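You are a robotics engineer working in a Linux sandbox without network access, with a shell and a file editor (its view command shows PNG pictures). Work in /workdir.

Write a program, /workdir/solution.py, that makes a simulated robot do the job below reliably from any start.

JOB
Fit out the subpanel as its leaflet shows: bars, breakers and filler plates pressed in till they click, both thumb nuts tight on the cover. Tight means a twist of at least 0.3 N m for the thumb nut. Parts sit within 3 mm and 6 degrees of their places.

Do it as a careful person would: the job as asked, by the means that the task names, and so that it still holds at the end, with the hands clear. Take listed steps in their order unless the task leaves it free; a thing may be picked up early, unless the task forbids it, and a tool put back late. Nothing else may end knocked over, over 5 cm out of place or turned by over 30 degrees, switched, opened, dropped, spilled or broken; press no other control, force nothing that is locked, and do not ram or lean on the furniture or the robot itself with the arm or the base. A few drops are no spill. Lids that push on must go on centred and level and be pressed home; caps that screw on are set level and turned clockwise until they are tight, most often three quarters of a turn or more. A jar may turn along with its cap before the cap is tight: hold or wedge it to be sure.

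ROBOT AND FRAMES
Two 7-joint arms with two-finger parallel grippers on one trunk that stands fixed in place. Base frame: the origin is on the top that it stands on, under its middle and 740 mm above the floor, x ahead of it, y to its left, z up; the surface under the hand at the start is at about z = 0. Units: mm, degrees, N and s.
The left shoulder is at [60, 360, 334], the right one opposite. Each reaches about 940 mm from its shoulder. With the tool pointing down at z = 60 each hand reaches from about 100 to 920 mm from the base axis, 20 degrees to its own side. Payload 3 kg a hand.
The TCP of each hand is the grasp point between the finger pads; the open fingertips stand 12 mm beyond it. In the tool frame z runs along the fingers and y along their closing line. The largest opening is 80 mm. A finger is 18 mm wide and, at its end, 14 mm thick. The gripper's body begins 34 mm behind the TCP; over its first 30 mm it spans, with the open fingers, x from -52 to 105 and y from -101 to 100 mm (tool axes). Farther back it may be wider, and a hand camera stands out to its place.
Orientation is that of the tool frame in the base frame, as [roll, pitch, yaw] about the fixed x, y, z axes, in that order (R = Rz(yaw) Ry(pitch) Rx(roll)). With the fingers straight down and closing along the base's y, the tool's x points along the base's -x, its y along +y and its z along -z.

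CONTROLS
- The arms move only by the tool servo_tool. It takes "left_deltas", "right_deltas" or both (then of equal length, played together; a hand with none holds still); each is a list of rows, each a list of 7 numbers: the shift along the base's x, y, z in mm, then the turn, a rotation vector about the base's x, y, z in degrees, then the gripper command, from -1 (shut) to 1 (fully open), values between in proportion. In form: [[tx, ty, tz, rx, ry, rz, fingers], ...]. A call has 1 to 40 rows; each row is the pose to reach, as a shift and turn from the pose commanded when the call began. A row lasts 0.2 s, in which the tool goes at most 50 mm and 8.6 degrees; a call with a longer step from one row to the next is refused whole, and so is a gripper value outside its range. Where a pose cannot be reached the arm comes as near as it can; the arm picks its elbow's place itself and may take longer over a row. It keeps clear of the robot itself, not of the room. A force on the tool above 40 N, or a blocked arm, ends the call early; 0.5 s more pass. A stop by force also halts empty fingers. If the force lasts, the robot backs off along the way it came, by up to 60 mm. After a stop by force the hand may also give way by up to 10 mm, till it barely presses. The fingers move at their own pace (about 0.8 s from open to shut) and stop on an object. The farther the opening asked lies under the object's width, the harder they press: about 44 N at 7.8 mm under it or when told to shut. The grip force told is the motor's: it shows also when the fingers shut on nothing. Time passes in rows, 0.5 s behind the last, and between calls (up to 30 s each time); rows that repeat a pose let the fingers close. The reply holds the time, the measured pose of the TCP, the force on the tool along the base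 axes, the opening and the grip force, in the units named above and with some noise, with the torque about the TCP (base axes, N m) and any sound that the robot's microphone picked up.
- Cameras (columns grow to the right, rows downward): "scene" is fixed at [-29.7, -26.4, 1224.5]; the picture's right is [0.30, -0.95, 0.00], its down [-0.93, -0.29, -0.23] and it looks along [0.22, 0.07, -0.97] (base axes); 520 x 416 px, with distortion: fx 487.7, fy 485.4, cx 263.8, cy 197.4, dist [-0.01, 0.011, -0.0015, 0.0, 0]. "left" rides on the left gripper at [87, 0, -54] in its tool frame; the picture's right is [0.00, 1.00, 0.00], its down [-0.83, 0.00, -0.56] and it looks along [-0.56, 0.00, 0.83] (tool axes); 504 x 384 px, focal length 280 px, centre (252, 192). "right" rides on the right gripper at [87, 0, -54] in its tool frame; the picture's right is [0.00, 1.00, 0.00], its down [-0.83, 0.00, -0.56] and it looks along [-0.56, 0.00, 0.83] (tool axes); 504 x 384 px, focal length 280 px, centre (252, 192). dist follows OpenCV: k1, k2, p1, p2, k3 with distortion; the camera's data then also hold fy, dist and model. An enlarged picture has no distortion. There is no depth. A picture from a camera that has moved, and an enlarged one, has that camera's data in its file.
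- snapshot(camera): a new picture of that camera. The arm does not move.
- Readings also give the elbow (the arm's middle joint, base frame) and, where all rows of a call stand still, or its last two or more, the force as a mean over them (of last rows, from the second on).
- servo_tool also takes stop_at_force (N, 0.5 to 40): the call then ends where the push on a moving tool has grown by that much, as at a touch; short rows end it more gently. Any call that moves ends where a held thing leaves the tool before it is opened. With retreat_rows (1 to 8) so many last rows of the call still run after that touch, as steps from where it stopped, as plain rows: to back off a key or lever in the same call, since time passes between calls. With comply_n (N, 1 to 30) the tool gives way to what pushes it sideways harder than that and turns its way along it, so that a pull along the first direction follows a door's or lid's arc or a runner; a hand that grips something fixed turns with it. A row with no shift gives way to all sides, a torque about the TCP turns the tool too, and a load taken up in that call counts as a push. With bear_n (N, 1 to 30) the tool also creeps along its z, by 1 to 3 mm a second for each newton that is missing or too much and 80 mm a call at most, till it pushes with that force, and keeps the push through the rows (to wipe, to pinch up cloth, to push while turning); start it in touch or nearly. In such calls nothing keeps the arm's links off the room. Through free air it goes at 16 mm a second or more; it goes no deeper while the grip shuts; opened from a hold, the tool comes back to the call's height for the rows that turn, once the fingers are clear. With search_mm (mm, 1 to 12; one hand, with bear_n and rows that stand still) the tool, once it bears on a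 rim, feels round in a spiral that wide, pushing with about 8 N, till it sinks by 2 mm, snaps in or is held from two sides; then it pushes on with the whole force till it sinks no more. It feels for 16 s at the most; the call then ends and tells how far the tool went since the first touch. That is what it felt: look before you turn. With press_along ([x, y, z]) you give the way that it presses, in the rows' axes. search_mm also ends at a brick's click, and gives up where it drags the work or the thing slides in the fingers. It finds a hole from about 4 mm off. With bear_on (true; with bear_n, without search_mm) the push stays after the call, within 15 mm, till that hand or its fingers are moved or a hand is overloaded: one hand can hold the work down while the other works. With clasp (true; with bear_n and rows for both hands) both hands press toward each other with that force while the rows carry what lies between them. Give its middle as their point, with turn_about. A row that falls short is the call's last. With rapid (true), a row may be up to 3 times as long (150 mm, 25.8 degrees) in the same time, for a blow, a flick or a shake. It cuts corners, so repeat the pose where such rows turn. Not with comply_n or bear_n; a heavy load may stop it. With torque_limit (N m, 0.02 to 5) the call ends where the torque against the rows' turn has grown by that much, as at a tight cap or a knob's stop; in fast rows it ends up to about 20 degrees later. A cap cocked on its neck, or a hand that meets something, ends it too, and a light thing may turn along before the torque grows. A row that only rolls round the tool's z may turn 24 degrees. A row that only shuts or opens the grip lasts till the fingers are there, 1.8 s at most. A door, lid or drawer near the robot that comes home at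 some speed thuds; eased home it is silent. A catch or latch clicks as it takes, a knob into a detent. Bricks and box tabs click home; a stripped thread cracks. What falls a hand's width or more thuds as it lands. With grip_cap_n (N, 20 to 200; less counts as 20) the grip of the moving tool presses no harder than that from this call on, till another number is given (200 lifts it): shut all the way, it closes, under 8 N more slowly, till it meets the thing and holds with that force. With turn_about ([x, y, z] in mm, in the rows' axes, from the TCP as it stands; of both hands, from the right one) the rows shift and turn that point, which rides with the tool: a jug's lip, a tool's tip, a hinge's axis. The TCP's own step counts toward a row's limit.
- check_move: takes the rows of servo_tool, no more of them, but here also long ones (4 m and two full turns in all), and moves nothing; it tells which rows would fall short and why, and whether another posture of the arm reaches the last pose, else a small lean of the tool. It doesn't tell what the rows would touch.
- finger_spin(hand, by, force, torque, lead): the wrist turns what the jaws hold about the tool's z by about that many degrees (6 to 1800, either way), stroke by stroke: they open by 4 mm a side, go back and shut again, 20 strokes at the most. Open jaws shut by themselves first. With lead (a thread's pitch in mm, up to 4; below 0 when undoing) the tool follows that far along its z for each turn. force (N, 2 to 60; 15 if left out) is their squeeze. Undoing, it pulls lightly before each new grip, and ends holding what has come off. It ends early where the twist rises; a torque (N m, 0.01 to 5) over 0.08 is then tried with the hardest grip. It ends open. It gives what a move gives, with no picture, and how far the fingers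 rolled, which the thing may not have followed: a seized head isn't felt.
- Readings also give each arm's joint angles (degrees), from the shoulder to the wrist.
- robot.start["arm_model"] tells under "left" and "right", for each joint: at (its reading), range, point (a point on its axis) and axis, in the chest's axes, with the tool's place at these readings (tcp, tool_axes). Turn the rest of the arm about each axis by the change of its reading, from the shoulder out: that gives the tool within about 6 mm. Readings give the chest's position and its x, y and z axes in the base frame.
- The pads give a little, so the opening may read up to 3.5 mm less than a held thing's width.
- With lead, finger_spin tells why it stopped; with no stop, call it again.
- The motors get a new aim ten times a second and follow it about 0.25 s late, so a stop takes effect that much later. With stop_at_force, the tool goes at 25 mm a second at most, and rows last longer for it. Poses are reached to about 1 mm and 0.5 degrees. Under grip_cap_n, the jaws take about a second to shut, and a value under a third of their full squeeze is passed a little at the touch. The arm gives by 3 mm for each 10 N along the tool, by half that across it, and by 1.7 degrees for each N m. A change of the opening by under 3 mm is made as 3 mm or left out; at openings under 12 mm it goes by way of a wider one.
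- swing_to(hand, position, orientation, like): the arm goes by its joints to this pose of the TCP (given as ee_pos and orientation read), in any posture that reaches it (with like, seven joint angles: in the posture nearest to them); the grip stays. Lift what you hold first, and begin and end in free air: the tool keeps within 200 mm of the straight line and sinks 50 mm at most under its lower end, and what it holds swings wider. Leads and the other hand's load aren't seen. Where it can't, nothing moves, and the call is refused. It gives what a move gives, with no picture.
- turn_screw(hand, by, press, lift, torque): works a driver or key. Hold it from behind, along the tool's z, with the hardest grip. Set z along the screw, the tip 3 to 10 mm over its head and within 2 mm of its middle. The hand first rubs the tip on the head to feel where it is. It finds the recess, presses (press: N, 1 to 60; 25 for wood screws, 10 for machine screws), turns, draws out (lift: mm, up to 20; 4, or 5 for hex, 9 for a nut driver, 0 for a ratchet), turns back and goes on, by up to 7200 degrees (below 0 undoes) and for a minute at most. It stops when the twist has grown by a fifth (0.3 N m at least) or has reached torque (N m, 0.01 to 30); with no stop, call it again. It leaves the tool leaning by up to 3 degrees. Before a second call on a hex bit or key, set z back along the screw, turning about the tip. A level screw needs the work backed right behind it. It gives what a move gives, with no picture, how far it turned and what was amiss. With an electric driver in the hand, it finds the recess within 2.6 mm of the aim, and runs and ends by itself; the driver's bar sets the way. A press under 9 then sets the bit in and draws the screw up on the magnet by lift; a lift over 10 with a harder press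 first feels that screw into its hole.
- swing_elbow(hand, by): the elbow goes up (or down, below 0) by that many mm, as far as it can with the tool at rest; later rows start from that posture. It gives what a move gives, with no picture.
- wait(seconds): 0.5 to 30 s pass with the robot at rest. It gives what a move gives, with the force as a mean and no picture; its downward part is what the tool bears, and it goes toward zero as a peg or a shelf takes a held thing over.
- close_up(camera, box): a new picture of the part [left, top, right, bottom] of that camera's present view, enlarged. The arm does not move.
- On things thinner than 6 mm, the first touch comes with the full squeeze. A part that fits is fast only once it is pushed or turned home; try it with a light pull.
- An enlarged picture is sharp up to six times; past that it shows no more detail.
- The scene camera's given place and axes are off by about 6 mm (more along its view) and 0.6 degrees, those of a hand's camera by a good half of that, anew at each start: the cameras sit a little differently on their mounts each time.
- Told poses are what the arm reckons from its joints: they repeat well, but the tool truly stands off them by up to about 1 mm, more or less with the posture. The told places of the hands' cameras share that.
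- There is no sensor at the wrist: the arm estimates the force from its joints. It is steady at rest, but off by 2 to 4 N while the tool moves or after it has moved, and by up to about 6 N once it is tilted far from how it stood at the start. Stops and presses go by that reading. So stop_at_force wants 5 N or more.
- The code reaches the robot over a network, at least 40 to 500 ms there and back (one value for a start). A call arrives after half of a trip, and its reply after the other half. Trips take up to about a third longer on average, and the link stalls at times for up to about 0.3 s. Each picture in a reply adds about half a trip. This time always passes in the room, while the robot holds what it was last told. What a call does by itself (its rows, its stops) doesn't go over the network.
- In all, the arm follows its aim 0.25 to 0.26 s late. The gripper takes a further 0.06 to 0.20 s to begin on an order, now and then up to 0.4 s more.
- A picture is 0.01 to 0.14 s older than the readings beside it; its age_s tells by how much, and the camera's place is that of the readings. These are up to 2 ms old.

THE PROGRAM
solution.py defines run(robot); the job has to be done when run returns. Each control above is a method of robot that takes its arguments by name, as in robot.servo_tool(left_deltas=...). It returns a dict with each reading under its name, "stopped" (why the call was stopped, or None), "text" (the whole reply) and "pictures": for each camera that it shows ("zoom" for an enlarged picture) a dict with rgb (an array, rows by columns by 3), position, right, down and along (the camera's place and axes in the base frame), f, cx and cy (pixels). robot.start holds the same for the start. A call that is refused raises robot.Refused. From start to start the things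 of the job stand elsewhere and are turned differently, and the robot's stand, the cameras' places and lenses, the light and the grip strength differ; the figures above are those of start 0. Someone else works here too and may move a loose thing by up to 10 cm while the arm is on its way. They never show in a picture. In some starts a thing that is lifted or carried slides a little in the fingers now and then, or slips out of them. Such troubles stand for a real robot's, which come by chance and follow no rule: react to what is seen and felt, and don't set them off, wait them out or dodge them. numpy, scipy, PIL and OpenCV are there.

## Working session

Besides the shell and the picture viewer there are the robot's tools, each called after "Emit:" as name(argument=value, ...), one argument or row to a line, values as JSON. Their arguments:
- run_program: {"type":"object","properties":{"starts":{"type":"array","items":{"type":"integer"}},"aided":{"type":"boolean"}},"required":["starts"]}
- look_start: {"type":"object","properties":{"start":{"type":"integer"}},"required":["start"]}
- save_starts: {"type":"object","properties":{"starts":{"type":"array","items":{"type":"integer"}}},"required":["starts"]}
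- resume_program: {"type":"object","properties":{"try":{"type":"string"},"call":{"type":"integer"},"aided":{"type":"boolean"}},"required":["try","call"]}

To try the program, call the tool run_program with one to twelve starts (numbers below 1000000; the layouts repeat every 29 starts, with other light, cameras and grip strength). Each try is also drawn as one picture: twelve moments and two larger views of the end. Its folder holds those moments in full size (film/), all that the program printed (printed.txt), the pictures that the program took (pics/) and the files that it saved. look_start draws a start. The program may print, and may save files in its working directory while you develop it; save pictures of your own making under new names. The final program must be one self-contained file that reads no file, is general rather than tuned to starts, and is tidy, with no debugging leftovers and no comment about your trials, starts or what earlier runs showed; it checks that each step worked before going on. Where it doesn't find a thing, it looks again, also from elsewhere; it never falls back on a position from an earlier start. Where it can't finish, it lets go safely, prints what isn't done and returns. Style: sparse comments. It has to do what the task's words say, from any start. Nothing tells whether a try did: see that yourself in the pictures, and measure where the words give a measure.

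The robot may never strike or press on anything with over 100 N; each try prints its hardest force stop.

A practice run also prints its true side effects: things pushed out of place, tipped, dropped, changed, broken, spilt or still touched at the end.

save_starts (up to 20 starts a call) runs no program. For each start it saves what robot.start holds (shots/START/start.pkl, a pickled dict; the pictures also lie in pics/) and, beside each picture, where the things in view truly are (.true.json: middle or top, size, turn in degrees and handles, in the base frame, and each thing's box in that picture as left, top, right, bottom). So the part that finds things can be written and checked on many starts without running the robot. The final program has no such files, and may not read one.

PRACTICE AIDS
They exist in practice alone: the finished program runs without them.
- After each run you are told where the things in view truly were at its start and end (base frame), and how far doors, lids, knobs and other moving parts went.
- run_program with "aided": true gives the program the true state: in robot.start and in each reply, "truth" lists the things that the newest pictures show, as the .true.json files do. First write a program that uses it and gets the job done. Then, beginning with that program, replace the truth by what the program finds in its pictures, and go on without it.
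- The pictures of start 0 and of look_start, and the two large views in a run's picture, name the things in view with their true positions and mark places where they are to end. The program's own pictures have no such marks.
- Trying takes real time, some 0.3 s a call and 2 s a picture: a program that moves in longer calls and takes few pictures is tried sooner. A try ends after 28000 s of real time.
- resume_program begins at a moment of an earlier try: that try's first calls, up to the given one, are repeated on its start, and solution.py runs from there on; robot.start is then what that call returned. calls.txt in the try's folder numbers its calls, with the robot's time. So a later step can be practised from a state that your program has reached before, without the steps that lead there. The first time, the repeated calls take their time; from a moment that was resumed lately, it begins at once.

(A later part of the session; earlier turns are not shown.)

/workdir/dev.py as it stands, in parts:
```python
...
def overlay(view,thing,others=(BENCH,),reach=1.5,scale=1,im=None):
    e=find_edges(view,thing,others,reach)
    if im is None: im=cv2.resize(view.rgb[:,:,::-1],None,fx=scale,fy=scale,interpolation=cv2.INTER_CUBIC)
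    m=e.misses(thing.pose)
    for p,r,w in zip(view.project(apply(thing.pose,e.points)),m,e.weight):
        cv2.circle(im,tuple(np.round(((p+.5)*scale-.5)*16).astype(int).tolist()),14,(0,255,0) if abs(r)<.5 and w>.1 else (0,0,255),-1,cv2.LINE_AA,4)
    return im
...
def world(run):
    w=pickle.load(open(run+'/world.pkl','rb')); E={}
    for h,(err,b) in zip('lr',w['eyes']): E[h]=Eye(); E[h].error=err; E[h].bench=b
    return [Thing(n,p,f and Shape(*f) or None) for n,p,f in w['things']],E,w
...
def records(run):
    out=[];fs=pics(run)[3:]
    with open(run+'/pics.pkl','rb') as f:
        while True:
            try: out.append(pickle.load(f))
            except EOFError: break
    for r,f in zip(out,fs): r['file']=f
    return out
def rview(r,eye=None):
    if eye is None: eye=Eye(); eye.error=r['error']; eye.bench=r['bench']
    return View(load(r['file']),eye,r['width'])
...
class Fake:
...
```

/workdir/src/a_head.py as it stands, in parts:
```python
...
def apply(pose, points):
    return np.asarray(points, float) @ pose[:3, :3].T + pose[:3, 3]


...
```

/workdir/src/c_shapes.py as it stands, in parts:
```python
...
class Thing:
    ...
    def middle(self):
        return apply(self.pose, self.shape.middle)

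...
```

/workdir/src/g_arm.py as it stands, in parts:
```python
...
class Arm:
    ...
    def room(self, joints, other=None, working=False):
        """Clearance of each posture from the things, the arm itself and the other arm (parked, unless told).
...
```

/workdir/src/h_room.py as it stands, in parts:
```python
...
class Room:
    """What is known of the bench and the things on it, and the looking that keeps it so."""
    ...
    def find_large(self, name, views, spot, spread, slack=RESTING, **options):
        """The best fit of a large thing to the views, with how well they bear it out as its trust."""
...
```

```bash
cd /workdir && cat src/g_arm.py src/h_room.py src/i_grasp.py
```

```text
# ---------------------------------------------------------------- one arm

GUARD, SHOULDER_GUARD = 18.0, 280.0  # the robot refuses to bring its own links any nearer to each other


class Setback(Exception):
    """A step did not go as planned."""


class Refusal(Setback):
    """The robot declined a call."""


class Arm:
    """An arm with its hand and camera; `load` is the thing held, with its pose in the tool frame."""

    def __init__(self, robot, hand, readings, things):
        self.robot, self.hand, self.readings, self.things = robot, hand, readings, things
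        self.chain, self.eye = Chain(robot.start, hand), Eye()
        self.opening, self.load, self.grasp, self.other = 80.0, None, None, None
        self.parked, self.refused = np.array([-55.0, -15, 0, 125, 0, 70, 0]), []

    def reading(self, name):
        return np.array(self.readings[f"{self.hand}_{name}"], float)

    @property
    def pose(self):
        pose = shift(*self.reading("ee_pos"))
        pose[:3, :3] = Rotation.from_euler("xyz", self.reading("orientation"), degrees=True).as_matrix()
        return pose

    @property
    def joints(self):
        return self.reading("joint angles")

    @property
    def width(self):
        return float(self.reading("width"))

    @property
    def held(self):
        return self.load.at(self.pose @ self.load.pose)

    def call(self, control, **arguments):
        try:
            reply = getattr(self.robot, control)(**arguments)
        except self.robot.Refused as refusal:
            raise Refusal(f"{control} was refused: {refusal}") from refusal
        self.readings.update(reply)
        return reply

    def room(self, joints, other=None, working=False):
        """Clearance of each posture from the things, the arm itself and the other arm (parked, unless told).

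        A working hand may come near the things, so only the links are then kept from them."""
        tools, balls = self.chain.body(joints)
        (their_tool,), (their_balls,) = self.other.chain.body(self.other.parked if other is None else other)
        hand, radii = gripper(round(self.width)), Chain.RADII
        around = [*self.things, Thing("hand", their_tool, gripper(round(self.other.width)))]
        least = [(np.linalg.norm(balls[:, :, None] - their_balls, axis=3) - radii[:, None] - radii).min((1, 2)) - GUARD]
        least.append(np.linalg.norm(balls[:, -1] - self.other.chain.points[1], axis=1) - SHOULDER_GUARD)
        least += [10 * (np.abs(np.atleast_2d(joints) - posture)[:, :6].max(1) - 8) for posture in self.refused]
        for thing in around:
            if thing.shape.radius > 100:
                first = 5 if thing.name == "arm base" else 0
                least.append((thing.distance(balls[:, first:]) - radii[first:]).min(1) - GUARD * (thing.name == "mast"))
        near = np.concatenate([balls[:, :9], np.broadcast_to(their_balls, balls.shape)], 1)
        near, radii = (near - tools[:, None, :3, 3]) @ tools[:, :3, :3], np.r_[radii[:9], radii]
        least.append((hand.distance(near) - radii).min(1))
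        if not working:
            around.append(CLUTTER)
            least.append(gaps(tools, hand, around + ([self.other.held] if self.other.load else [])))
            if self.load:
                least.append(gaps(tools @ self.load.pose, self.load.shape, around))
                least.append((self.load.distance(near) - radii).min(1))
        return np.min(least, 0)

    def postures(self, targets, margin=10.0):
        """The easiest clear posture for each target, and its cost (infinite where there is none)."""
        targets = np.asarray(targets)
        seeds = self.chain.seeds(targets)
        best, cost = seeds[0].copy(), np.full(len(targets), np.inf)
        for group, ease in ((seeds[:3], 1.0), (seeds[3:], 0.2)):
            wanted = np.flatnonzero(np.isinf(cost))
            if len(wanted):
                joints, strain = self.chain.solve(np.tile(targets[wanted], (len(group), 1, 1)), group[:, wanted].reshape(-1, 7), ease=ease)
                strain = np.where(self.room(joints) > margin, strain, np.inf).reshape(len(group), -1)
                best[wanted], cost[wanted] = joints[strain.argmin(0) * len(wanted) + np.arange(len(wanted))], strain.min(0)
        return best, cost

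    def swing(self, joints, pose=None):
        pose = self.chain.forward(joints)[0][0] if pose is None else pose
        orientation = Rotation.from_matrix(pose[:3, :3]).as_euler("xyz", degrees=True)
        reply = self.call("swing_to", hand=self.hand, position=pose[:3, 3].tolist(), orientation=orientation.tolist(), like=joints.tolist())
        if reply["stopped"] or apart(self.pose, pose)[0] > 15:
            raise Setback(f"the {self.hand} arm did not get through: {reply['stopped']}")

    def route(self, goal):
        """Postures that lead to the goal with straight moves of the joints, clear of everything."""
        ends = np.array([self.joints, goal])
        tools = self.chain.forward(ends)[0]
        wanted = np.minimum(25, self.room(ends, self.other.joints) - 3)

        def leg(a, b):
            return np.linspace(a, b, int(np.abs(b - a).max() / 1.5) + 2)

        def clear(joints):
            grown = wanted + np.maximum(0, np.abs(joints[:, None] - ends).max(2) - 10) / 2
            return self.room(joints, self.other.joints) > np.minimum(25, grown.min(1))

        if clear(leg(*ends)).all():
            return self.stages(leg(*ends))
        raised = [self.chain.solve(shift(z=rise) @ tools @ shift(z=-back), ends, 20, 0)[0] for rise, back in ((70, 0), (0, 120), (150, 60))]
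        tucked = np.array([[end[0], -25, 0, 115, 0, 85, end[6]] for end in ends])
        stops = np.concatenate([*raised, tucked, [pair.mean(0) for pair in (*raised, tucked)]])
        stops = np.concatenate([stops, *[stops + CHANCE.normal(0, spread, stops.shape) for spread in (8, 15, 25, 40)]])
        stops = np.clip(stops, self.chain.low + 5, self.chain.high - 5)
        stops = np.concatenate([ends, stops[clear(stops)]])
        costs, sound = np.abs(stops[:, None] - stops).max(2) + 30, set()
        for _ in range(250):
            onward, way = dijkstra(costs, indices=1, return_predecessors=True)[1], [0]
            while onward[way[-1]] >= 0:
                way.append(onward[way[-1]])
            if way == [0]:
                break
            for a, b in zip(way, way[1:]):
                if (a, b) not in sound and not clear(leg(stops[a], stops[b])).all():
                    costs[a, b] = costs[b, a] = np.inf
                    break
                sound.add((a, b))
            else:
                return [stop for a, b in zip(way, way[1:]) for stop in self.stages(leg(stops[a], stops[b]))]
        raise Setback(f"no clear way for the {self.hand} arm")

    def stages(self, leg):
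        """Halves a leg till the tool neither strays nor sinks much on any piece."""
        places = self.chain.forward(leg)[0][:, :3, 3]
        stray = np.linalg.norm(places - np.linspace(places[0], places[-1], len(leg)), axis=1).max()
        if stray < 150 and places[:, 2].min() > places[[0, -1], 2].min() - 30:
            return [leg[-1]]
        return self.stages(leg[:len(leg) // 2 + 1]) + self.stages(leg[len(leg) // 2:])

    def travel(self, pose, joints, alone=True):
        if alone:
            self.other.park()
        for attempt in range(4):
            stops = self.route(joints)
            try:
                while stops:
                    self.swing(stops[0], None if stops[1:] else pose)
                    stops.pop(0)
                self.call("wait", seconds=0.5)
                return
            except Refusal:
                if not attempt:
                    self.move(shift(20, 0, 30) @ self.pose, 10)
                    continue
                self.refused.append(stops[0])
                if not stops[1:]:
                    break
        raise Setback(f"the {self.hand} arm found no way")

    def park(self):
        if np.abs(self.joints - self.parked).max() > 10:
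            self.travel(None, self.parked, alone=False)

    def move(self, target, pace=30.0, hold=0, **options):
        """Goes straight to the target at `pace` mm a row; gives why it was stopped, if it was."""
        step = between(self.pose, target)
        count = int(max(np.linalg.norm(step[:3]) / pace, np.linalg.norm(step[3:]) / min(8.0, pace / 2))) + 1
        rows = [[*(step * min(1.0, k / count)).tolist(), self.opening / 40 - 1] for k in range(1, count + hold + 1)]
        return self.call("servo_tool", **{f"{self.hand}_deltas": rows}, **options)["stopped"]

    def ease(self):
        """Gives way till the tool barely presses."""
        for _ in range(3):
            force = self.reading("wrist_force")
            if np.linalg.norm(force) > 7:
                self.move(shift(*force * (0.2, 0.2, 0.3)) @ self.pose, 5)

    def grip(self, opening):
        self.opening = float(np.clip(opening, 0, 80))
        self.move(self.pose, hold=1)

    def look(self, point=None, size=170.0):
        """A picture of all in sight, or an enlarged one that spans `size` mm round a point."""
        if point is None:
            return View(self.call("snapshot", camera=self.hand)["pictures"][self.hand], self.eye, self.width)
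        lens = self.robot.start["pictures"][self.hand]
        full = np.array(lens["rgb"].shape[1::-1], float)
        local = apply(inverse(self.pose @ Eye.MOUNT @ self.eye.error), point)
        half = full / 2 * np.clip(lens["f"] * size / max(local[2], 1) / full[1], 1 / 6, 1)
        middle = np.clip((lens["cx"], lens["cy"]) + lens["f"] * local[:2] / max(local[2], 1), half, full - half)
        reply = self.call("close_up", camera=self.hand, box=np.r_[middle - half, middle + half].tolist())
        return View(reply["pictures"]["zoom"], self.eye, self.width)

    def face(self, point, distance, yaws=range(0, 360, 45), leans=(6, 20, 34)):
        """Brings the camera to look down at the point, from the handiest of these directions."""
        ways = list(itertools.product(yaws, leans))
        poses = np.array([turn(Z, yaw) @ turn(Y, 34 - lean) @ DOWN for yaw, lean in ways])
        poses[:, :3, 3] = point - (poses @ Eye.MOUNT @ shift(z=distance))[:, :3, 3]
        joints, cost = self.postures(poses, 25)
        cost += np.abs(joints - self.joints).max(1) / 100 + np.array(ways)[:, 1] / 30
        if np.isinf(cost.min()):
            raise Setback(f"the {self.hand} camera cannot get a view")
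        self.travel(poses[cost.argmin()], joints[cost.argmin()])


# ---------------------------------------------------------------- taking stock

STOCK = {"red breaker": 2, "blue breaker": 3, "yellow breaker": 1, "green bar": 1,
         "thumb nut": 2, "main breaker": 1, "white bar": 1, "filler plate": 2}
TRUST = operator.attrgetter("trust")


class Room:
    """What is known of the bench and the things on it, and the looking that keeps it so."""

    def __init__(self, robot):
        self.things, readings = [BENCH, *STANDS], dict(robot.start)
        self.arms = self.left, self.right = [Arm(robot, hand, readings, self.things) for hand in HANDS]
        self.left.other, self.right.other = self.right, self.left
        self.panel = None

    def others(self, *but):
        return [thing for thing in self.things if thing not in but]

    def named(self, name):
        return [thing for thing in self.things if thing.name == name]

    def missing(self):
        present = [thing.name for thing in self.things + [arm.load for arm in self.arms if arm.load]]
        return [name for name, count in STOCK.items() if present.count(name) < count]

    def face(self, point, distance, **ways):
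        """Looks at the point with the nearer arm, or else with the other."""
        first = self.left if point[1] > 60 else self.right
        try:
            first.face(point, distance, **ways)
            return first
        except Setback:
            first.other.face(point, distance, **ways)
            return first.other

    def find_large(self, name, views, spot, spread, slack=RESTING, **options):
        """The best fit of a large thing to the views, with how well they bear it out as its trust."""
        found = []
        for view in views:
            thing = Thing(name, search(view, name, spot, self.things, spread, **options)[0][1])
            thing.pose = search(view, name, thing.middle, self.things, 60, **options)[0][1]
            thing.pose, share = fit(thing, views, self.things, slack, (20, 14, 10, 6, 4, 3))
            thing.trust = share * max(agreement(seen, thing, self.things)[0] for seen in views)
            found.append(thing)
        return max(found, key=TRUST)

    def find_panel(self):
        views = []
        for x, near, far in ((340, -40, 300), (480, 60, 200), (220, 100, 140)):
            for arm, y in ((self.left, far), (self.right, near)):
                arm.face((x, y, 0), 520, yaws=(0,), leans=(10,))
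                views.append(arm.look())
                arm.eye.learn_bench([view for view in views if view.eye is arm.eye])
            self.panel, trust = self.find_large("panel", views[-2:], (x, (near + far) / 2), yaws=range(0, 360, 12))
            if trust > 0.2:
                self.things.append(self.panel)
                return
        raise Setback("the subpanel was not found")

    def find_leaflet(self):
        found = []
        for y in self.panel.middle[1] + np.array([0, 150, -150]):
            view = self.face((640, y, 130), 440, yaws=(0,), leans=(30,)).look()
            found.append(self.find_large("leaflet", [view], (700, y), yaws=range(-120, -59, 10)))
            if found[-1][1] > 0.4:
                break
        self.things.append(max(found, key=operator.itemgetter(1))[0])

    def calibrate(self, arm):
        views = []
        for yaw, lean, distance, along in ((90, 6, 440, 80), (90, 34, 190, -30), (0, 34, 430, -80), (0, 6, 200, 0),
                                           (-90, 6, 440, -80), (-90, 34, 190, 30), (-180, 15, 400, 80), (-180, 20, 200, 0)):
            yaw = yaw if arm is self.left else -yaw
            with contextlib.suppress(Setback):
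                arm.face(apply(self.panel.pose, (along, 0, 40)), distance, yaws=(yaw, yaw - 20, yaw + 20), leans=(lean,))
                views += [arm.look(apply(self.panel.pose, (x, 0, 30)), 200) for x in (-70, 70)]
        if len(views) < 8:
            raise Setback(f"the {arm.hand} camera cannot see the subpanel from enough sides")
        calibrate(self.panel, views)

    def find_cover(self):
        self.things[:] = self.others(*self.named("cover"))
        for spot in ((350, 500, 0), (300, 680, 0), (400, 250, 0), (400, -50, 0), (400, -350, 0)):
            view = self.face(spot, 500).look()
            cover, trust = self.find_large("cover", [view], spot, (50, 50, 1, 1, 1, 50), floor=14)
            if trust > 0.3:
                views = [self.face(cover.middle, 380, yaws=yaws, leans=(25,)).look(cover.middle, 400)
                         for yaws in ((-90, -60, -120), (90, 60, 120))]
                cover.pose = fit(cover, views, self.things, FREE, (14, 10, 6, 4, 2, 1))[0]
                self.things.append(cover)
                if not self.named("rest"):
                    self.things.append(self.find_large("rest", [view], spot)[0])
                return cover
        raise Setback("the cover was not found")

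    def take_stock(self, arm, names):
        """Enlarges each patch in sight that may be one of the named parts, and notes what it turns out to be."""
        wide = arm.look()
        for paint in dict.fromkeys(KEY_PAINTS[name] for name in names):
            for spot in spots(wide, paint, self.things)[:8]:
                wanted = [name for name in names if KEY_PAINTS[name] == paint]
                steep = np.linalg.norm((spot - wide.pose[:3, 3])[:2]) < 0.62 * wide.pose[2, 3]
                if steep and all(thing.distance(spot) > 4 for thing in self.things):
                    found = locate(arm.look(spot), wanted, spot, self.things)
                    if found:
                        self.things.append(found)

    def survey(self, points, height):
        for point in points:
            if self.missing():
                with contextlib.suppress(Setback):
                    self.take_stock(self.face((*point, 0), height), list(STOCK))


# ---------------------------------------------------------------- grasps

HOVER, MOST_LEAN = 100.0, 55.0
COST = operator.attrgetter("cost")


@dataclass(eq=False)
class Grasp:
    """The tool's pose in a part's frame."""
    pose: np.ndarray
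    width: float
    cost: float = 0.0
    seats: bool = True

    def opening(self, spare):
        return min(80, round(self.width + spare))


@dataclass
class Hold:
    """A grasp that an arm can take on a part at a pose."""
    cost: float
    arm: Arm
    grasp: Grasp
    pose: np.ndarray


def pinches(part):
    """Closing line, width, middle, how far the fingertips may pass the middle, cost, and whether it can seat the part."""
    if part.kind == "breaker":
        half = part.shape.halves[0, 0]
        across = [(X, 2 * half, middle, 20, 0.3, False) for middle in ((0, 0, 42), (0, -14, 26), (0, 14, 26))]
        return across + [pinch for deep, cost in ((half - 2.5, 0), (8 - half, 2)) for pinch in (
            (Y, 46, (0, 0, 54), (deep, 9, 9), cost, not cost), (Z, 58, (0, 17, 29), (deep, 10, 10), cost + 0.5, False),
            *[(Z, 44, (0, y, 22), (deep, 9, 9), cost + 1, False) for y in (-34, 34)])]
    if part.kind == "bar":
        return ([(Y, 16, (x, 0, 8), (20, 20, 6), abs(x) / 40, abs(x) < 30) for x in (0, -12, 12, -24, 24, -40, 40)]
                + [(Z, 24, (x, 0, 12), (20, 5.4, 20), abs(x) / 80, False) for x in (0, -20, 20, -38, 38)])
    if part.kind == "plate":
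        return [(Y, 28, (0, 0, 20), 9, 0, True), (X, 10, (0, 0, 20), 9, 0.7, True), (Y, 56, (0, 0, 9), 7, 1, False)]
    if part.kind == "nut":
        return [(turn(Z, yaw)[:3, 0], 26.6, (0, 0, 9), (10, 10, 2), 0, True) for yaw in range(0, 180, 30)] + [(Z, 18, (0, 0, 9), 9, 1, False)]
    return [(Y, 14, (0, -21, 14), (20, 20, 9), 0, True)]


@functools.lru_cache(maxsize=None)
def grasps(name):
    part, found = Thing(name, np.eye(4)), []
    for closing, width, middle, limits, cost, seats in pinches(part):
        for angle, side in itertools.product(range(0, 360, 15), (1, -1)):
            back = np.round(turn(closing, angle)[:3, :3] @ (X if closing[2] else Z), 9)
            pose = np.eye(4)
            pose[:3, :3] = np.transpose([np.cross(back, side * closing), side * closing, -back])
            pose[:3, 3] = middle + np.sign(back) * np.maximum(0, np.abs(pose[:3, :3]) @ (9, 0, 12) - limits)
            upright = (abs(back[2]) if part.kind == "nut" else back[2]) > (0.9 if part.kind == "bar" else 0.99)
            if gaps(pose[None], gripper(round(width) + 4), [part])[0] > 0.5:
                found.append(Grasp(pose, width, cost, seats and upright))
    return found


@functools.lru_cache(maxsize=None)
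def stands_it_up(name, grasp):
    """Whether a part held so can be set upright on the bench."""
    tools = np.array(twins(Thing(name, np.eye(4)))) @ grasp.pose
    return ((leans(tools) < MOST_LEAN) & (gaps(tools, gripper(grasp.opening(14)), [BENCH]) > 0.8)).any()


def leans(tools):
    return np.degrees(np.arccos(np.clip(-tools[:, 2, 2], -1, 1)))


def squared(part):
    """The pose that a leaning bar takes as the jaws shut on it."""
    if part.kind != "bar" or abs(part.pose[2, 2]) > 0.5:
        return part.pose
    up = part.pose[:3, 2]
    return nudged(part.pose, np.r_[0, 0, 0, unit(np.cross(Z, up)) * np.degrees(np.arcsin(up[2]))], shift(*part.middle))


def above(pose, height=HOVER):
    return shift(z=height) @ pose


def approaches(arm, tools):
    """Postures above the tool poses from which the arm can come straight down, and their cost."""
    joints, cost = arm.postures(above(tools), 3)
    lower, strain = arm.chain.solve(tools, joints, 12, 0)
    return joints, np.where(arm.room(lower, working=True) > 8, np.sqrt(np.maximum(cost, strain)), np.inf)


def holds(arms, choices, around, spare, margin):
    """The pairs of part pose and grasp that each arm can get to, with the jaws `spare` mm wider than the part."""
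    if not choices:
        return []
    tools = np.array([pose @ grasp.pose for pose, grasp in choices])
    lean = leans(tools)
    openings, gap = np.array([grasp.opening(spare) for _, grasp in choices]), np.full(len(tools), -np.inf)
    for opening in np.unique(openings[lean < MOST_LEAN]):
        some = np.flatnonzero((openings == opening) & (lean < MOST_LEAN))
        some = some[gaps(tools[some], gripper(opening), [BENCH]) > min(margin, 0.8)]
        path = np.concatenate([above(tools[some], rise) for rise in (0, 25, 55)])
        gap[some] = gaps(path, gripper(opening), [thing for thing in around if thing is not BENCH], 12).reshape(3, -1).min(0)
    clear, found = np.flatnonzero(gap > margin), []
    for arm in arms if len(clear) else ():
        far = np.linalg.norm(tools[clear, :2, 3] - arm.chain.points[0, :2], axis=1)
        cost = 0.7 * approaches(arm, tools[clear])[1] + (lean[clear] / 45) ** 2 + ((12 - gap[clear]) / 7) ** 2 + (far / 800) ** 4
        found += [Hold(value + choices[k][1].cost, arm, choices[k][1], choices[k][0]) for k, value in zip(clear, cost) if value < np.inf]
    return sorted(found, key=COST)


@functools.lru_cache(maxsize=None)
def elbow_room(giving, taking):
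    """How far two hands on the same part keep apart while one comes and the other goes."""
    poses = [inverse(giving.pose @ shift(z=-back)) @ taking.pose @ shift(z=-out) for back, out in ((0, 0), (0, 30), (0, 60), (30, 0), (60, 0))]
    return gaps(np.array(poses), gripper(taking.opening(20)), [Thing("hand", np.eye(4), gripper(giving.opening(14)))]).min()


def meetings(giver, taking, spot):
    """Poses and postures, the handiest first, in which the giver offers its load to the other hand, held back from it."""
    offer = giver.load.pose @ taking.pose @ shift(z=-70)
    mean = Z + offer[:3, 2]
    level = np.eye(4)
    level[:3, :3] = Rotation.align_vectors([-Z, X], [unit(mean) if np.linalg.norm(mean) > 0.2 else -X, unit(Z - offer[:3, 2])])[0].as_matrix()
    tools = np.array([shift(spot[0], spot[1], height) @ turn(Z, yaw) @ turn(Y, pitch) @ level
                      for height in (150, 230) for yaw in range(0, 360, 30) for pitch in (0, -20, 20)])
    (own, cost), (their, their_cost) = giver.postures(tools, 20), giver.other.postures(tools @ offer, 20)
    closer, strain = giver.other.chain.solve(tools @ offer @ shift(z=70), their, 12, 0)
    cost = cost + np.maximum(their_cost, strain) + giver.chain.solve(tools @ shift(z=-70), own, 12, 0)[1] + tools[:, 2, 3] / 150
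    cost[gaps(tools @ offer @ shift(z=70), gripper(60), giver.things) < 15] = np.inf
    for k in np.argsort(cost)[:np.isfinite(cost).sum()]:
        if giver.other.room(np.array([their[k], closer[k]]), own[k], working=True).min() > 25:
            yield (tools[k], own[k]), (tools[k] @ offer, their[k])
```

```bash
cd /workdir && cat src/j_hands.py src/k_job.py src/x_dev.py; cat build.sh ed.py lg2.sh
```

```text
# ---------------------------------------------------------------- handling parts

class Handler(Room):
    """Picks parts up, passes them from hand to hand, and sets them down."""

    def hover(self, arm, tool):
        joints, cost = approaches(arm, tool[None])
        if np.isinf(cost[0]):
            raise Setback(f"the {arm.hand} arm cannot reach there")
        if max(apart(arm.pose, above(tool))) < 12:
            arm.move(above(tool), 10, hold=1)
        else:
            arm.travel(above(tool), joints[0])

    def confirm(self, arm, part):
        """Looks at a loose part again and notes its pose; forgets the part if it is gone."""
        view = arm.look(part.middle, 2 * part.shape.radius + 50)
        found = locate(view, [part.name], part.middle, self.others(part), 30, part.pose)
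        if not found:
            self.things.remove(part)
            raise Setback(f"the {part.name} is not where it was")
        before, part.pose = part.pose, nearest_twin(found, part.pose)
        if max(apart(before, part.pose)) > 8:
            raise Setback(f"the {part.name} lies differently")

    def gauge(self, arm):
        """Measures how the load sits in the fingers."""
        view = arm.look(arm.held.middle, 1.6 * arm.load.shape.radius + 20)
        tool = view.fingers.pose
        trials = []
        for x, z, pitch in ((0, 0, 0), (-5, 4, 0), (5, 4, 0), (0, 8, 0), (0, 2, -12), (0, 2, 12)):
            guess = arm.load.at(tool @ shift(x, 0, z) @ turn(Y, pitch) @ arm.load.pose)
            trials.append(fit(guess, [view], self.things, (20, 0.5, 20, 0.3, 20, 0.1), (4, 3, 2, 1.2, 0.8), tool))
            if trials[-1][1] > 0.8:
                break
        pose, share = max(trials, key=operator.itemgetter(1))
        if share > 0.4:
            arm.load.pose = inverse(tool) @ pose
            arm.grasp = Grasp(inverse(arm.load.pose), arm.grasp.width, 0, arm.grasp.seats)
        return share

    def seize(self, arm, part, grasp):
        """Shuts the jaws and makes the part the arm's load, if they are as wide as it."""
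        opening = arm.opening
        arm.grip(0)
        if not grasp.width - 6 < arm.width < grasp.width + 4:
            arm.grip(opening)
            return False
        arm.load, arm.grasp = part.at(inverse(grasp.pose)), grasp
        return True

    def pick(self, hold, part):
        arm, grasp = hold.arm, hold.grasp
        self.hover(arm, hold.pose @ grasp.pose)
        arm.grip(80)
        self.confirm(arm, part)
        tool = squared(part) @ grasp.pose
        arm.grip(grasp.opening(16))
        clear = max(5, apply(part.pose, part.shape.corners)[:, 2].max() + 22 - tool[2, 3])
        stopped = arm.move(above(tool, clear), 15) or arm.move(tool, 3, stop_at_force=10)
        taken = not stopped and self.seize(arm, part, grasp)
        if taken:
            self.things.remove(part)
        arm.move(above(tool), 12, hold=1)
        if not taken:
            raise Setback(f"the {part.name} was missed")
        self.gauge(arm)

    def release(self, arm, spare=14):
        part, arm.load = arm.held, None
        arm.grip(arm.width + spare)
        return part

    def free_spots(self):
        """Places on the bench in front of both arms, those with the most room round them first."""
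        grid = np.array(list(itertools.product(range(240, 601, 20), range(-380, 401, 20), [12.0])))
        room = np.min([thing.distance(grid) for thing in self.others(BENCH)], 0)
        merit = np.minimum(room, 110) - np.linalg.norm(grid[:, :2] - (420, -120), axis=1) / 12
        found = []
        for spot in grid[np.argsort(-merit)][:300]:
            if all(np.linalg.norm(spot - other) > 90 for other in found):
                found.append(spot)
        return found[:4]

    def hand_over(self, giver, grasp):
        taker = giver.other
        for offer, wait in itertools.islice(meetings(giver, grasp, (380, self.panel.middle[1] - 300)), 4):
            with contextlib.suppress(Setback):
                giver.travel(*offer)
                taker.travel(*wait, alone=False)
                break
        else:
            raise Setback("the hands cannot meet")
        self.gauge(giver)
        taker.grip(80)
        part = giver.held
        view = taker.look(part.middle, 2 * part.shape.radius + 20)
        around = [Thing("hand", giver.pose, gripper(round(giver.width))), *self.things]
        pose, share = fit(part, [view], around, (3, 3, 0.1, 0.05, 0.05, 0.3), (5, 4, 2.5, 1.5, 1), part.pose @ grasp.pose)
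        tool = (pose if share > 0.4 else part.pose) @ grasp.pose
        taker.grip(grasp.opening(20))
        stopped = taker.move(tool @ shift(z=-30), 10) or taker.move(tool, 3, stop_at_force=10)
        if stopped or not self.seize(taker, part, grasp):
            taker.move(tool @ shift(z=-70), 10)
            raise Setback(f"the {part.name} was not passed over")
        self.release(giver)
        giver.move(giver.pose @ shift(z=-70), 12)
        self.gauge(taker)

    def set_down(self, arm, pose):
        self.hover(arm, pose @ inverse(arm.load.pose))
        self.gauge(arm)
        tool = pose @ inverse(arm.load.pose)
        arm.move(above(tool, 12), 15) or arm.move(above(tool, -1.5), 1.5, stop_at_force=7)
        self.things.append(self.release(arm).at(pose))
        arm.move(above(tool), 15)


# ---------------------------------------------------------------- the job

LEAFLET = [("white bar", (-HOLDER_X, HOLDER_Y, HOLDER_Z)),
           ("green bar", (HOLDER_X, HOLDER_Y, HOLDER_Z)),
           ("main breaker", (SLOTS[:2].mean(), ROW_Y, PLATE_Z)),
           *[(f"{colour} breaker", (x, ROW_Y, PLATE_Z)) for colour, x in zip(("red", "blue", "blue", "yellow", "red", "blue"), SLOTS[2:])],
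           ("cover", (0, 0, RIM_Z)),
           *[("thumb nut", (x, STUD_Y, RIM_Z + 3)) for x in (-STUD_X, STUD_X)],
           *[("filler plate", (x, ROW_Y, RIM_Z - 4.5)) for x in SLOTS[8:]]]


class Fitter(Handler):
    def puts(self, arms, part, place, choices):
        seats = twins(part.at(self.panel.pose @ shift(*place)))
        return holds(arms, list(itertools.product(seats, choices)), self.others(part), 6, 0.2)

    def sight_panel(self, arm, place):
        views = [arm.look(apply(self.panel.pose, place), 200)]
        pose, share = fit(self.panel, views, self.others(self.panel) + [arm.held], (3, 3, 0.3, 0.02, 0.02, 0.3), (4, 3, 2, 1.2, 0.8), self.panel.pose @ shift(*place))
        return pose, share

    def seat(self, put, place):
        arm, kind = put.arm, put.arm.load.kind
        goal = inverse(self.panel.pose) @ put.pose
        self.hover(arm, put.pose @ inverse(arm.load.pose))
        self.gauge(arm)
        panel, share = self.sight_panel(arm, place)
        if share < 0.6:
            panel = self.panel.pose
        aside = 3 * (kind == "breaker")
        high = {'cover': 26, 'nut': 21}.get(kind, 15)
        arm.move(panel @ shift(aside, 0, 65) @ goal @ inverse(arm.load.pose), 10)
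        arm.move(panel @ shift(aside, 0, high + 3) @ goal @ inverse(arm.load.pose), 4, stop_at_force=10, hold=2)
        self.gauge(arm)
        self.sight_panel(arm, place)
        tool = panel @ goal @ inverse(arm.load.pose)
        arm.move(above(tool, high), 2, hold=2)
        log('   off', between(above(tool, high), arm.pose))
        arm.move(above(tool, -3), 1, stop_at_force=7)
        log('   touch', between(tool, arm.pose))
        arm.move(arm.pose, hold=12, bear_n={'cover': 12, 'nut': 8}.get(kind, 30), press_along=[0, 0, -1])
        log('   press', between(tool, arm.pose))
        self.gauge(arm)
        if kind == 'nut':
            for k in range(5):
                r = arm.call('finger_spin', hand=arm.hand, by=1800, force=20, torque=0.45, lead=1.0)
                log('   spun', between(tool, arm.pose), arm.joints, arm.reading('wrist_torque'))
                arm.look(apply(panel, place), 80)
                log([t for t in TRUTH['last'] if 'nut' in t['name']])
                if 'tight' in r['text'] or 'twist' in r['text']: break
        arm.ease()
        log('   eased', between(tool, arm.pose))
        part = self.release(arm, 8)
        arm.move(above(arm.pose), 12, hold=2)
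        view = arm.look(part.middle, 150)
        pose, share = fit(part.at(panel @ goal), [view], self.things, FREE)
        log('   seated', between(panel @ goal, pose), share, [t for t in TRUTH['last'] if np.linalg.norm(t['centre'] - part.middle) < 24], apply(panel @ goal, part.shape.middle))
        self.panel.shape = self.panel.shape.joined(part.shape, place)
        dump(self, f'world{NCALL[0]}.pkl')

    def next_moves(self, name, arm, grasp, puts):
        """How many more grasps the part needs before it goes in, and the one that puts it in, if that is the next."""
        for put in puts:
            if put.arm is arm and put.grasp is grasp:
                return 0, put
        if stands_it_up(name, grasp):
            return 1, None
        for put in puts:
            if put.arm is not arm and not name.endswith("breaker") and elbow_room(grasp, put.grasp) > 8:
                return 1, put
        return 2, None

    def best_pick(self, part, puts):
        picks = holds(self.arms, [(squared(part), grasp) for grasp in grasps(part.name)], self.others(part), 16, 2.5)
        for pick in picks:
            moves, put = self.next_moves(part.name, pick.arm, pick.grasp, puts)
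            pick.cost += 5 * moves + (put or puts[0]).cost
        return min(picks, key=COST, default=None)

    def restage(self, arm, puts):
        """Sets the load down so that the next grasp is as good as can be."""
        part, upright = arm.load, stands_it_up(arm.load.name, arm.grasp)
        rests = [twins(part.at(rest))[:2] for rest in RESTS.get(part.kind, [np.eye(4)])[:1 if upright else None]]
        rests = [squared(part.at(settled(part.shape, rest @ shift(*-part.shape.middle)))) for rest in itertools.chain(*rests)]
        choices = [(shift(*spot[:2]) @ turn(Z, yaw) @ rest, arm.grasp)
                   for spot in self.free_spots() for yaw in range(0, 360, 30) for rest in rests]
        found = []
        for drop in holds([arm], choices, self.things, 14, -1)[:12]:
            pick = self.best_pick(part.at(drop.pose), puts)
            if pick and gaps(drop.pose[None], part.shape, self.others(BENCH))[0] > 10:
                found.append(Hold(drop.cost + pick.cost + apart(arm.held.pose, drop.pose)[1] / 200, arm, arm.grasp, drop.pose))
        if not found:
            raise Setback(f"no place to set the {part.name} down")
        self.set_down(arm, min(found, key=COST).pose)

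    def advance(self, name, place):
        """Takes the next step with a part; tells whether it is in."""
        sample = Thing(name, np.eye(4))
        arm = next((arm for arm in self.arms if arm.load), None)
        choices = [grasp for grasp in grasps(name) + ([arm.grasp] if arm else []) if grasp.seats]
        puts = self.puts(self.arms, sample, place, choices)
        if not arm:
            picks = [(pick, part) for part in self.named(name) if (pick := self.best_pick(part, puts))]
            if not picks:
                raise Setback('no pick')
            self.pick(*min(picks, key=lambda choice: choice[0].cost))
            return False
        moves, put = self.next_moves(name, arm, arm.grasp, puts)
        if not put:
            self.restage(arm, puts)
        elif moves:
            self.hand_over(arm, put.grasp)
        else:
            self.seat(put, place)
        return not moves


import time, pickle, traceback, sys
LOG=open('log.txt','w')
def log(*a):
    with np.printoptions(precision=2,suppress=True,linewidth=200): print(*[round(float(x),2) if isinstance(x,(float,np.floating)) else x for x in a],file=LOG,flush=True)
def v6(T): return between(np.eye(4),T)
PICS=open('pics.pkl','wb'); TRUTH={}; NCALL=[0]
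NAMES={'white neutral bar':'white bar','green ground bar':'green bar','white main breaker':'main breaker','subpanel cover':'cover','cover rest':'rest','subpanel leaflet':'leaflet'}
_call=Arm.call
def _logged(s,control,**a):
    NCALL[0]+=1
    who='<'.join(f.name for f in traceback.extract_stack()[-2:-5:-1])
    try: r=_call(s,control,**a)
    except Setback as e:
        log('#',NCALL[0],s.hand[0],who,'REFUSED',e,s.joints.tolist(),np.round(a.get('like',0),1).tolist(),s.other.joints.tolist()); raise
    if control in('snapshot','close_up'):
        TRUTH['last']=r.get('truth',[])
        pickle.dump(dict(n=NCALL[0],who=who,hand=s.hand,truth=TRUTH['last'],error=s.eye.error,bench=s.eye.bench,width=s.width,joints=s.joints,things=[(t.name,t.pose,t.shape.blocks if t.name=='panel' else None) for t in s.things[4:]],load=s.load and (s.load.name,s.load.pose)),PICS); PICS.flush()
        for t in r.get('truth',[]): TRUTH[(NAMES.get(t['name'],t['name']),tuple(t['centre']))]=t
        log('#',NCALL[0],s.hand[0],who,control)
    else:
        ex=[l for l in r['text'].split('\n') if l and not l.startswith(('t:','left_','right_','chest','left joints','right joints'))]
        log('#',NCALL[0],s.hand[0],who,r.get('t'),s.reading('ee_pos'),'F',s.reading('wrist_force'),'w',s.width,{k:v for k,v in a.items() if not k.endswith('deltas') and k not in('hand','position','orientation','like')} or '',*ex)
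    return r
Arm.call=_logged
def spy(owner,name,show):
    f=getattr(owner,name) if owner else globals()[name]
    def g(*a,**k):
        t=time.process_time(); r=f(*a,**k); log('  ',name,f'{time.process_time()-t:.1f}s',*show(r,*a)); return r
    if owner: setattr(owner,name,g)
    else: globals()[name]=g
def th(t): return (t.name,t.middle,'z',t.pose[:3,2],'x',t.pose[:3,0],t.trust) if t else (None,)
spy(None,'locate',lambda r,v,n,s,*a:(n,np.array(s),'->',*th(r)))
spy(Room,'find_large',lambda r,*a:(*th(r[0]),r[1]))
spy(Room,'calibrate',lambda r,s,arm:(v6(arm.eye.error),v6(s.panel.pose)))
def dump(room,f='world.pkl'):
    pickle.dump(dict(things=[(t.name,t.pose,t.shape.blocks if t.name=="panel" else None) for t in room.things[4:]],eyes=[(a.eye.error,a.eye.bench) for a in room.arms],loads=[a.load and (a.load.name,a.load.pose) for a in room.arms],truth=TRUTH),open(f,'wb'))
def audit(room):
    seen=set()
    for t in room.things[5:]:
        c=[(np.linalg.norm((t.middle-k[1])[:2]),k) for k in TRUTH if k!='last' and k[0]==t.name]
        d,k=min(c) if c else (999,None)
        tilt=np.degrees(np.arccos(np.clip(t.pose[2,2],-1,1)))
        if d<15: seen.add(k)
        if t.name!='leaflet': log('AUDIT','ok' if d<2.5 and abs(tilt-TRUTH[k]['tilt'])<3 else 'BAD',t.name,t.middle,d,tilt,k and TRUTH[k]['tilt'],t.trust)
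    for k in TRUTH:
        if k!='last' and k[0] in STOCK and k not in seen: log('AUDIT MISSED',k)
spy(Handler,'gauge',lambda r,s,arm:(r,*(gr(arm.grasp)[1:] if arm.load else ())))
spy(Fitter,'sight_panel',lambda r,s,arm,*a:(r[1],between(s.panel.pose,r[0])))
_route=Arm.route
def route(s,goal):
    try: return _route(s,goal)
    except Setback: log('NOROUTE',s.hand,s.joints.tolist(),goal.round(1).tolist(),s.other.joints.tolist()); raise
Arm.route=route
def restore(room,w):
    room.things+=[Thing(n,p,f and Shape(*f) or None) for n,p,f in w['things']]; room.panel=room.named('panel')[0]
    for a,(e,b),l in zip(room.arms,w['eyes'],w['loads']): a.eye.error=e; a.eye.bench=b; a.load=l and Thing(*l); a.opening=0 if l else a.width
def pre(owner,name,show):
    f=getattr(owner,name)
    def g(*a,**k):
        log('>>',name,*show(*a)); return f(*a,**k)
    setattr(owner,name,g)
def gr(g): return (g.width,g.pose[:3,3],g.pose[:3,2])
pre(Handler,'pick',lambda s,h,p:(p.name,p.middle,h.arm.hand,h.cost,*gr(h.grasp)))
pre(Handler,'hand_over',lambda s,a,g:gr(g))
pre(Handler,'set_down',lambda s,a,p:(p[:3,3],p[:3,2]))
pre(Fitter,'seat',lambda s,p,pl:(p.arm.load.name,p.arm.hand,p.cost,(p.pose@p.grasp.pose)[:3,0]))
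#!/bin/bash
# build.sh            -> final solution.py ; build.sh dev [exp.py] -> with logging (+ experiment's run())
cd /workdir
if [ "$1" = dev ]; then cat src/[a-w]_*.py src/x_dev.py $2 > solution.py; else cat src/[a-w]_*.py > solution.py; fi
python3 -m py_compile solution.py && wc -l solution.py
def sub(p,*pairs):
    import glob
    p=glob.glob('/workdir/src/'+p+'_*.py')[0] if len(p)==1 else p
    s=open(p).read()
    for a,b in zip(pairs[::2],pairs[1::2]):
        if isinstance(a,tuple):
            assert s.count(a[0])==1,(p,a,s.count(a[0])); i=s.index(a[0]); j=s.index(a[1],i+1) if a[1] else len(s); s=s[:i]+b+s[j:]
        else:
            assert s.count(a)==1,(p,a,s.count(a)); s=s.replace(a,b)
    open(p,'w').write(s)
#!/bin/bash
X='move<grip|^#[^a-z]* [lr] move<[a-z_<]* [^a-z]*F[^a-z]*w [0-9.]* *(\{.stop_at_force.: [0-9]*\})? *(stops so far: [0-9]*, the hardest at [0-9]* N)?$|find_large|AUDIT ok|sight_panel|ease|  off|as much as was asked|calibrate'
W=${W:-190} ./lg.sh "$1" "$X${2:+|$2}" | uniq
```

```bash
cd /workdir && cp -r src bak/ctx4start; cat dev.py lg.sh; cat tmp/t8.py; cat tmp/ds.py; cat tmp/e7.py; ls runs | tail -20
```

```text
import glob,json,sys,time,pickle
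for _f in sorted(glob.glob('/workdir/src/[a-w]_*.py')): exec(compile(open(_f).read(),_f,'exec'))
from cam import load
from mont import mont
np.set_printoptions(precision=2,suppress=True,linewidth=200)
def pics(run): return sorted(glob.glob(run+'/pics/*.png'),key=lambda f:int(f.split('/')[-1].split('_')[0]))
def overlay(view,thing,others=(BENCH,),reach=1.5,scale=1,im=None):
    e=find_edges(view,thing,others,reach)
    if im is None: im=cv2.resize(view.rgb[:,:,::-1],None,fx=scale,fy=scale,interpolation=cv2.INTER_CUBIC)
    m=e.misses(thing.pose)
    for p,r,w in zip(view.project(apply(thing.pose,e.points)),m,e.weight):
        cv2.circle(im,tuple(np.round(((p+.5)*scale-.5)*16).astype(int).tolist()),14,(0,255,0) if abs(r)<.5 and w>.1 else (0,0,255),-1,cv2.LINE_AA,4)
    return im
def v6(T): return between(np.eye(4),T)
NAMES={'white neutral bar':'white bar','green ground bar':'green bar','white main breaker':'main breaker','subpanel cover':'cover'}
def truth_poses(t):
    """candidate poses of a truth entry"""
    n=NAMES.get(t['name'],t['name'])
    if n not in SHAPES: return n,[]
    sh=SHAPES[n]; c=np.array(t['centre'],float)
    if 'breaker' in n and t['tilt']>45: Rs=[turn(Z,t['yaw']+k)@turn(Y,-90) for k in range(0,360,10)]; c[2]=sh.halves[0][0]
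    elif 'bar' in n and t['tilt']>45: Rs=[turn(Z,t['yaw'])@turn(X,s*t['tilt']) for s in (1,-1)]; c[2]=7.4
    else: Rs=[turn(Z,t['yaw'])]
    return n,[shift(*c)@R@shift(*-sh.middle) for R in Rs]
import re,os
def calls(run,pat):
    """(number, hand) of picture calls whose log line matches"""
    return [(int(l.split()[1]),l.split()[2]) for l in open(run+'/log.txt') if l.startswith('#') and re.search(pat,l) and ('close_up' in l or 'snapshot' in l)]
def picfile(run,n):
    ns=[c[0] for c in calls(run,'')]; return pics(run)[3:][ns.index(n)]
def world(run):
    w=pickle.load(open(run+'/world.pkl','rb')); E={}
    for h,(err,b) in zip('lr',w['eyes']): E[h]=Eye(); E[h].error=err; E[h].bench=b
    return [Thing(n,p,f and Shape(*f) or None) for n,p,f in w['things']],E,w
def after(run,pat,cpat='close_up|snapshot'):
    """(call number, hand, line) of the last picture before each log line that matches"""
    out=[];last=None
    for l in open(run+'/log.txt'):
        if l.startswith('#') and re.search(cpat,l): last=(int(l.split()[1]),l.split()[2])
        if re.search(pat,l) and last: out.append((*last,' '.join(l.split())))
    return out
def records(run):
    out=[];fs=pics(run)[3:]
    with open(run+'/pics.pkl','rb') as f:
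        while True:
            try: out.append(pickle.load(f))
            except EOFError: break
    for r,f in zip(out,fs): r['file']=f
    return out
def rview(r,eye=None):
    if eye is None: eye=Eye(); eye.error=r['error']; eye.bench=r['bench']
    return View(load(r['file']),eye,r['width'])
def rthings(r): return [BENCH,*STANDS]+[Thing(n,p,f and Shape(*f) or None) for n,p,f in r['things']]
class Fake:
    def __init__(s,n): s.start=pickle.load(open(f'/workdir/shots/{n%29}/start.pkl','rb'))
#!/bin/bash
# lg.sh RUNGLOB [extra exclude regex]
cat /workdir/runs/$1/log.txt | grep -vE "^#.* (swing<[a-z_<]* [0-9]|look<|travel<)${2:+|$2}" | sed -E 's/  */ /g; s/stops so far: [0-9]*, the hardest at [0-9]* N//; s/; the commanded pose is now the measured one//; s/\(the readings are from after the stop\)//; s/\[ /[/g' | cut -c1-${W:-260}
from ds import *
from multiprocessing import Pool
def work(run):
    R=records(run); T,E,w=world(run); out=[run[-3:]]
    room=Room(Fake(0))
    def err(t):
        c=[v for k,v in w['truth'].items() if k!='last' and k[0]==t.name]
        if not c: return t.name,'?'
        m=apply(t.pose,(0,150,0)) if t.name=='leaflet' else t.middle
        return f"{t.name} {np.linalg.norm((m-c[0]['centre'])[:2]):.0f}mm {(v6(t.pose@turn(X,-62*(t.name=='leaflet')))[5]-c[0]['yaw']+90)%180-90:.0f}d t{t.trust:.2f} |"
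    V=lambda rs:[rview(r,E[r['hand'][0]]) for r in rs]
    raw=[Eye(),Eye()]; raw[0].bench=E['l'].bench; raw[1].bench=E['r'].bench
    p=room.find_large('panel',[rview(r,e) for r,e in zip(R[:2],raw)],(340,130),330,yaws=range(0,360,12)); out.append(f'panel {apart(p.pose,T[0].pose)[0]:.0f} t{p.trust:.2f} |')
    room.things.append(T[0])
    t=room.find_large('leaflet',V([r for r in R if r['who'].startswith('look<run')][:2]),(700,T[0].middle[1]+40),200,yaws=range(-110,-69,10)); out.append(err(t)); room.things.append(t)
    room.things+=[t for t in T if t.name=='cover']; out.append(err(room.things[-1]))
    t=room.find_large('rest',V([r for r in R if 'find_cover' in r['who']][-3:]),room.things[-1].middle,150); out.append(err(t))
    return ' '.join(map(str,out))
if __name__=='__main__':
    with Pool(2) as p: print('\n'.join(p.map(work,sorted(glob.glob('/workdir/runs/017*')))))
import sys; sys.path.insert(0,'/workdir')
from dev import *
def dataset(pat='runs/017*'):
    """zoom/hover records with spot and kind"""
    out=[]
    for run in sorted(glob.glob('/workdir/'+pat)):
        R={r['n']:r for r in records(run)}
        for n,h,l in after(run,'^(ZOOM|HOVER)'):
            r=R[n]; r['spot']=np.array([float(x) for x in re.findall(r'-?\d+\.?\d*',l[l.index('['):])]); r['kind']=l.split()[0]; r['run']=run
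            out.append(r)
    return out
def fixed(r): return [t for t in rthings(r) if t.name not in STOCK]
def label(r,t):
    tilt=np.degrees(np.arccos(np.clip(t.pose[2,2],-1,1)))
    for u in r['truth']:
        if NAMES.get(u['name'],u['name'])==t.name and np.linalg.norm((t.middle-u['centre'])[:2])<6.5 and min(abs(tilt-u['tilt']),abs(180-tilt-u['tilt']) if t.kind=='nut' else 99)<8: return True
    return False
def run(robot):
    room=Fitter(robot)
    def att(f,*a):
        try: return f(*a)
        except Setback as e: log('SETBACK',e)
    def tr(name): return [t for k,t in TRUTH.items() if k!='last' and k[0]==name]
    try:
        room.find_panel()
        for y in room.panel.middle[1]+np.array([-30,90]):
            a=att(lambda:room.face((640,y,100),470,yaws=(0,),leans=(25,)))
            if a: a.look()
        for t in tr('leaflet'):
            log('leaflet',t)
            if t['centre'][0]<750: room.things.append(Thing('leaflet',shift(*t['centre'])@turn(Z,t['yaw'])@turn(X,62)@shift(0,-150,0))); break
        att(room.calibrate,room.right); att(room.calibrate,room.left); att(room.find_cover)
        room.things[:]=room.others(*room.named('rest'))
        for t in tr('rest')[:1]: room.things.append(Thing('rest',shift(*t['centre'][:2])@turn(Z,t['yaw'])))
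        fixed=list(room.things)
        for p in [(520,330),(220,330),(220,60),(520,60),(540,-200),(220,-200),(220,-450),(540,-450)]:
            a=att(room.face,(*p,0),450)
            if not a: continue
            wide=a.look(); done=[]
            true=[np.array(t['centre']) for t in TRUTH['last'] if NAMES.get(t['name'],t['name']) in STOCK]
            for k,spot in enumerate(true+[s for paint in set(KEY_PAINTS.values()) for s in spots(wide,paint,fixed)]):
                if np.linalg.norm((spot-wide.pose[:3,3])[:2])<0.55*wide.pose[2,3] and (k<len(true) or all(np.linalg.norm(spot-d)>55 for d in done+true)) and len(done)<12:
                    done.append(spot); v=a.look(spot); log('ZOOM',spot)
                    if k<len(true) and all(t.distance(spot)>4 for t in room.things[4:]):
                        t=[t for t in TRUTH.values() if not isinstance(t,list) and np.allclose(t['centre'],spot)][0]
                        f=locate(v,[NAMES.get(t['name'],t['name'])],spot,room.things,15)
                        if f: room.things.append(f)
        audit(room); dump(room)
        for part in room.things[len(fixed):]:
            H=holds(room.arms,[(squared(part),g) for g in grasps(part.name)],room.others(part),16,2.5)
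            H=[h for h in H if stands_it_up(part.name,h.grasp)] or H
            if H:
                att(room.hover,H[0].arm,H[0].pose@H[0].grasp.pose); H[0].arm.look(part.middle,2*part.shape.radius+50); log('HOVER',part.name,part.middle)
            else: log('NOHOLD',part.name,part.middle)
    except Exception: log(traceback.format_exc())
    log('cpu',time.process_time())
011_start0
012_start0
013_start0
014_start0
015_start0
016_start0
016_start1
016_start4
017_start10
017_start12
017_start13
017_start17
017_start19
017_start2
017_start3
017_start5
017_start6
017_start7
017_start8
017_start9
```

View /workdir/start0/pics/000_scene.png

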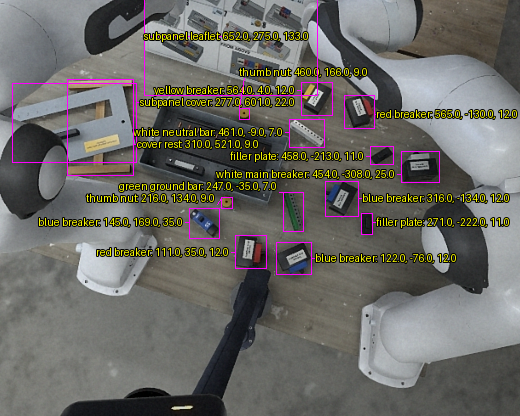

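```bash
cd /workdir && export OMP_NUM_THREADS=1 && cat > tmp/t9.py <<'E'
from ds import *
ims=[]
for run in ['/workdir/runs/017_start5','/workdir/runs/017_start2']:
    R=records(run); T,E,w=world(run); room=Room(Fake(0)); room.things.append(T[0])
    V=[rview(r,E[r['hand'][0]]) for r in R if r['who'].startswith('look<run')][:2]
    t=room.find_large('leaflet',V,(700,T[0].middle[1]+40),200,yaws=range(-110,-69,10))
    c=[v for k,v in w['truth'].items() if k!='last' and k[0]=='leaflet'][0]
    print(c, apply(t.pose,(0,150,0)), t.trust, T[0].middle)
    ims+=[overlay(v,t,room.things) for v in V]
cv2.imwrite('tmp/a.png',np.vstack([np.hstack(ims[:2]),np.hstack(ims[2:])]))
E
PYTHONPATH=tmp python3 tmp/t9.py
```

```text
Traceback (most recent call last):
  File "/workdir/tmp/t9.py", line 1, in <module>
    from ds import *
  File "/workdir/tmp/ds.py", line 2, in <module>
    from dev import *
  File "/workdir/dev.py", line 2, in <module>
    for _f in sorted(glob.glob('/workdir/src/[a-w]_*.py')): exec(compile(open(_f).read(),_f,'exec'))
                                                            ~~~~^^^^^^^^^^^^^^^^^^^^^^^^^^^^^^^^^^^^
  File "/workdir/src/a_head.py", line 8, in <module>
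    import cv2
ModuleNotFoundError: No module named 'cv2'
```

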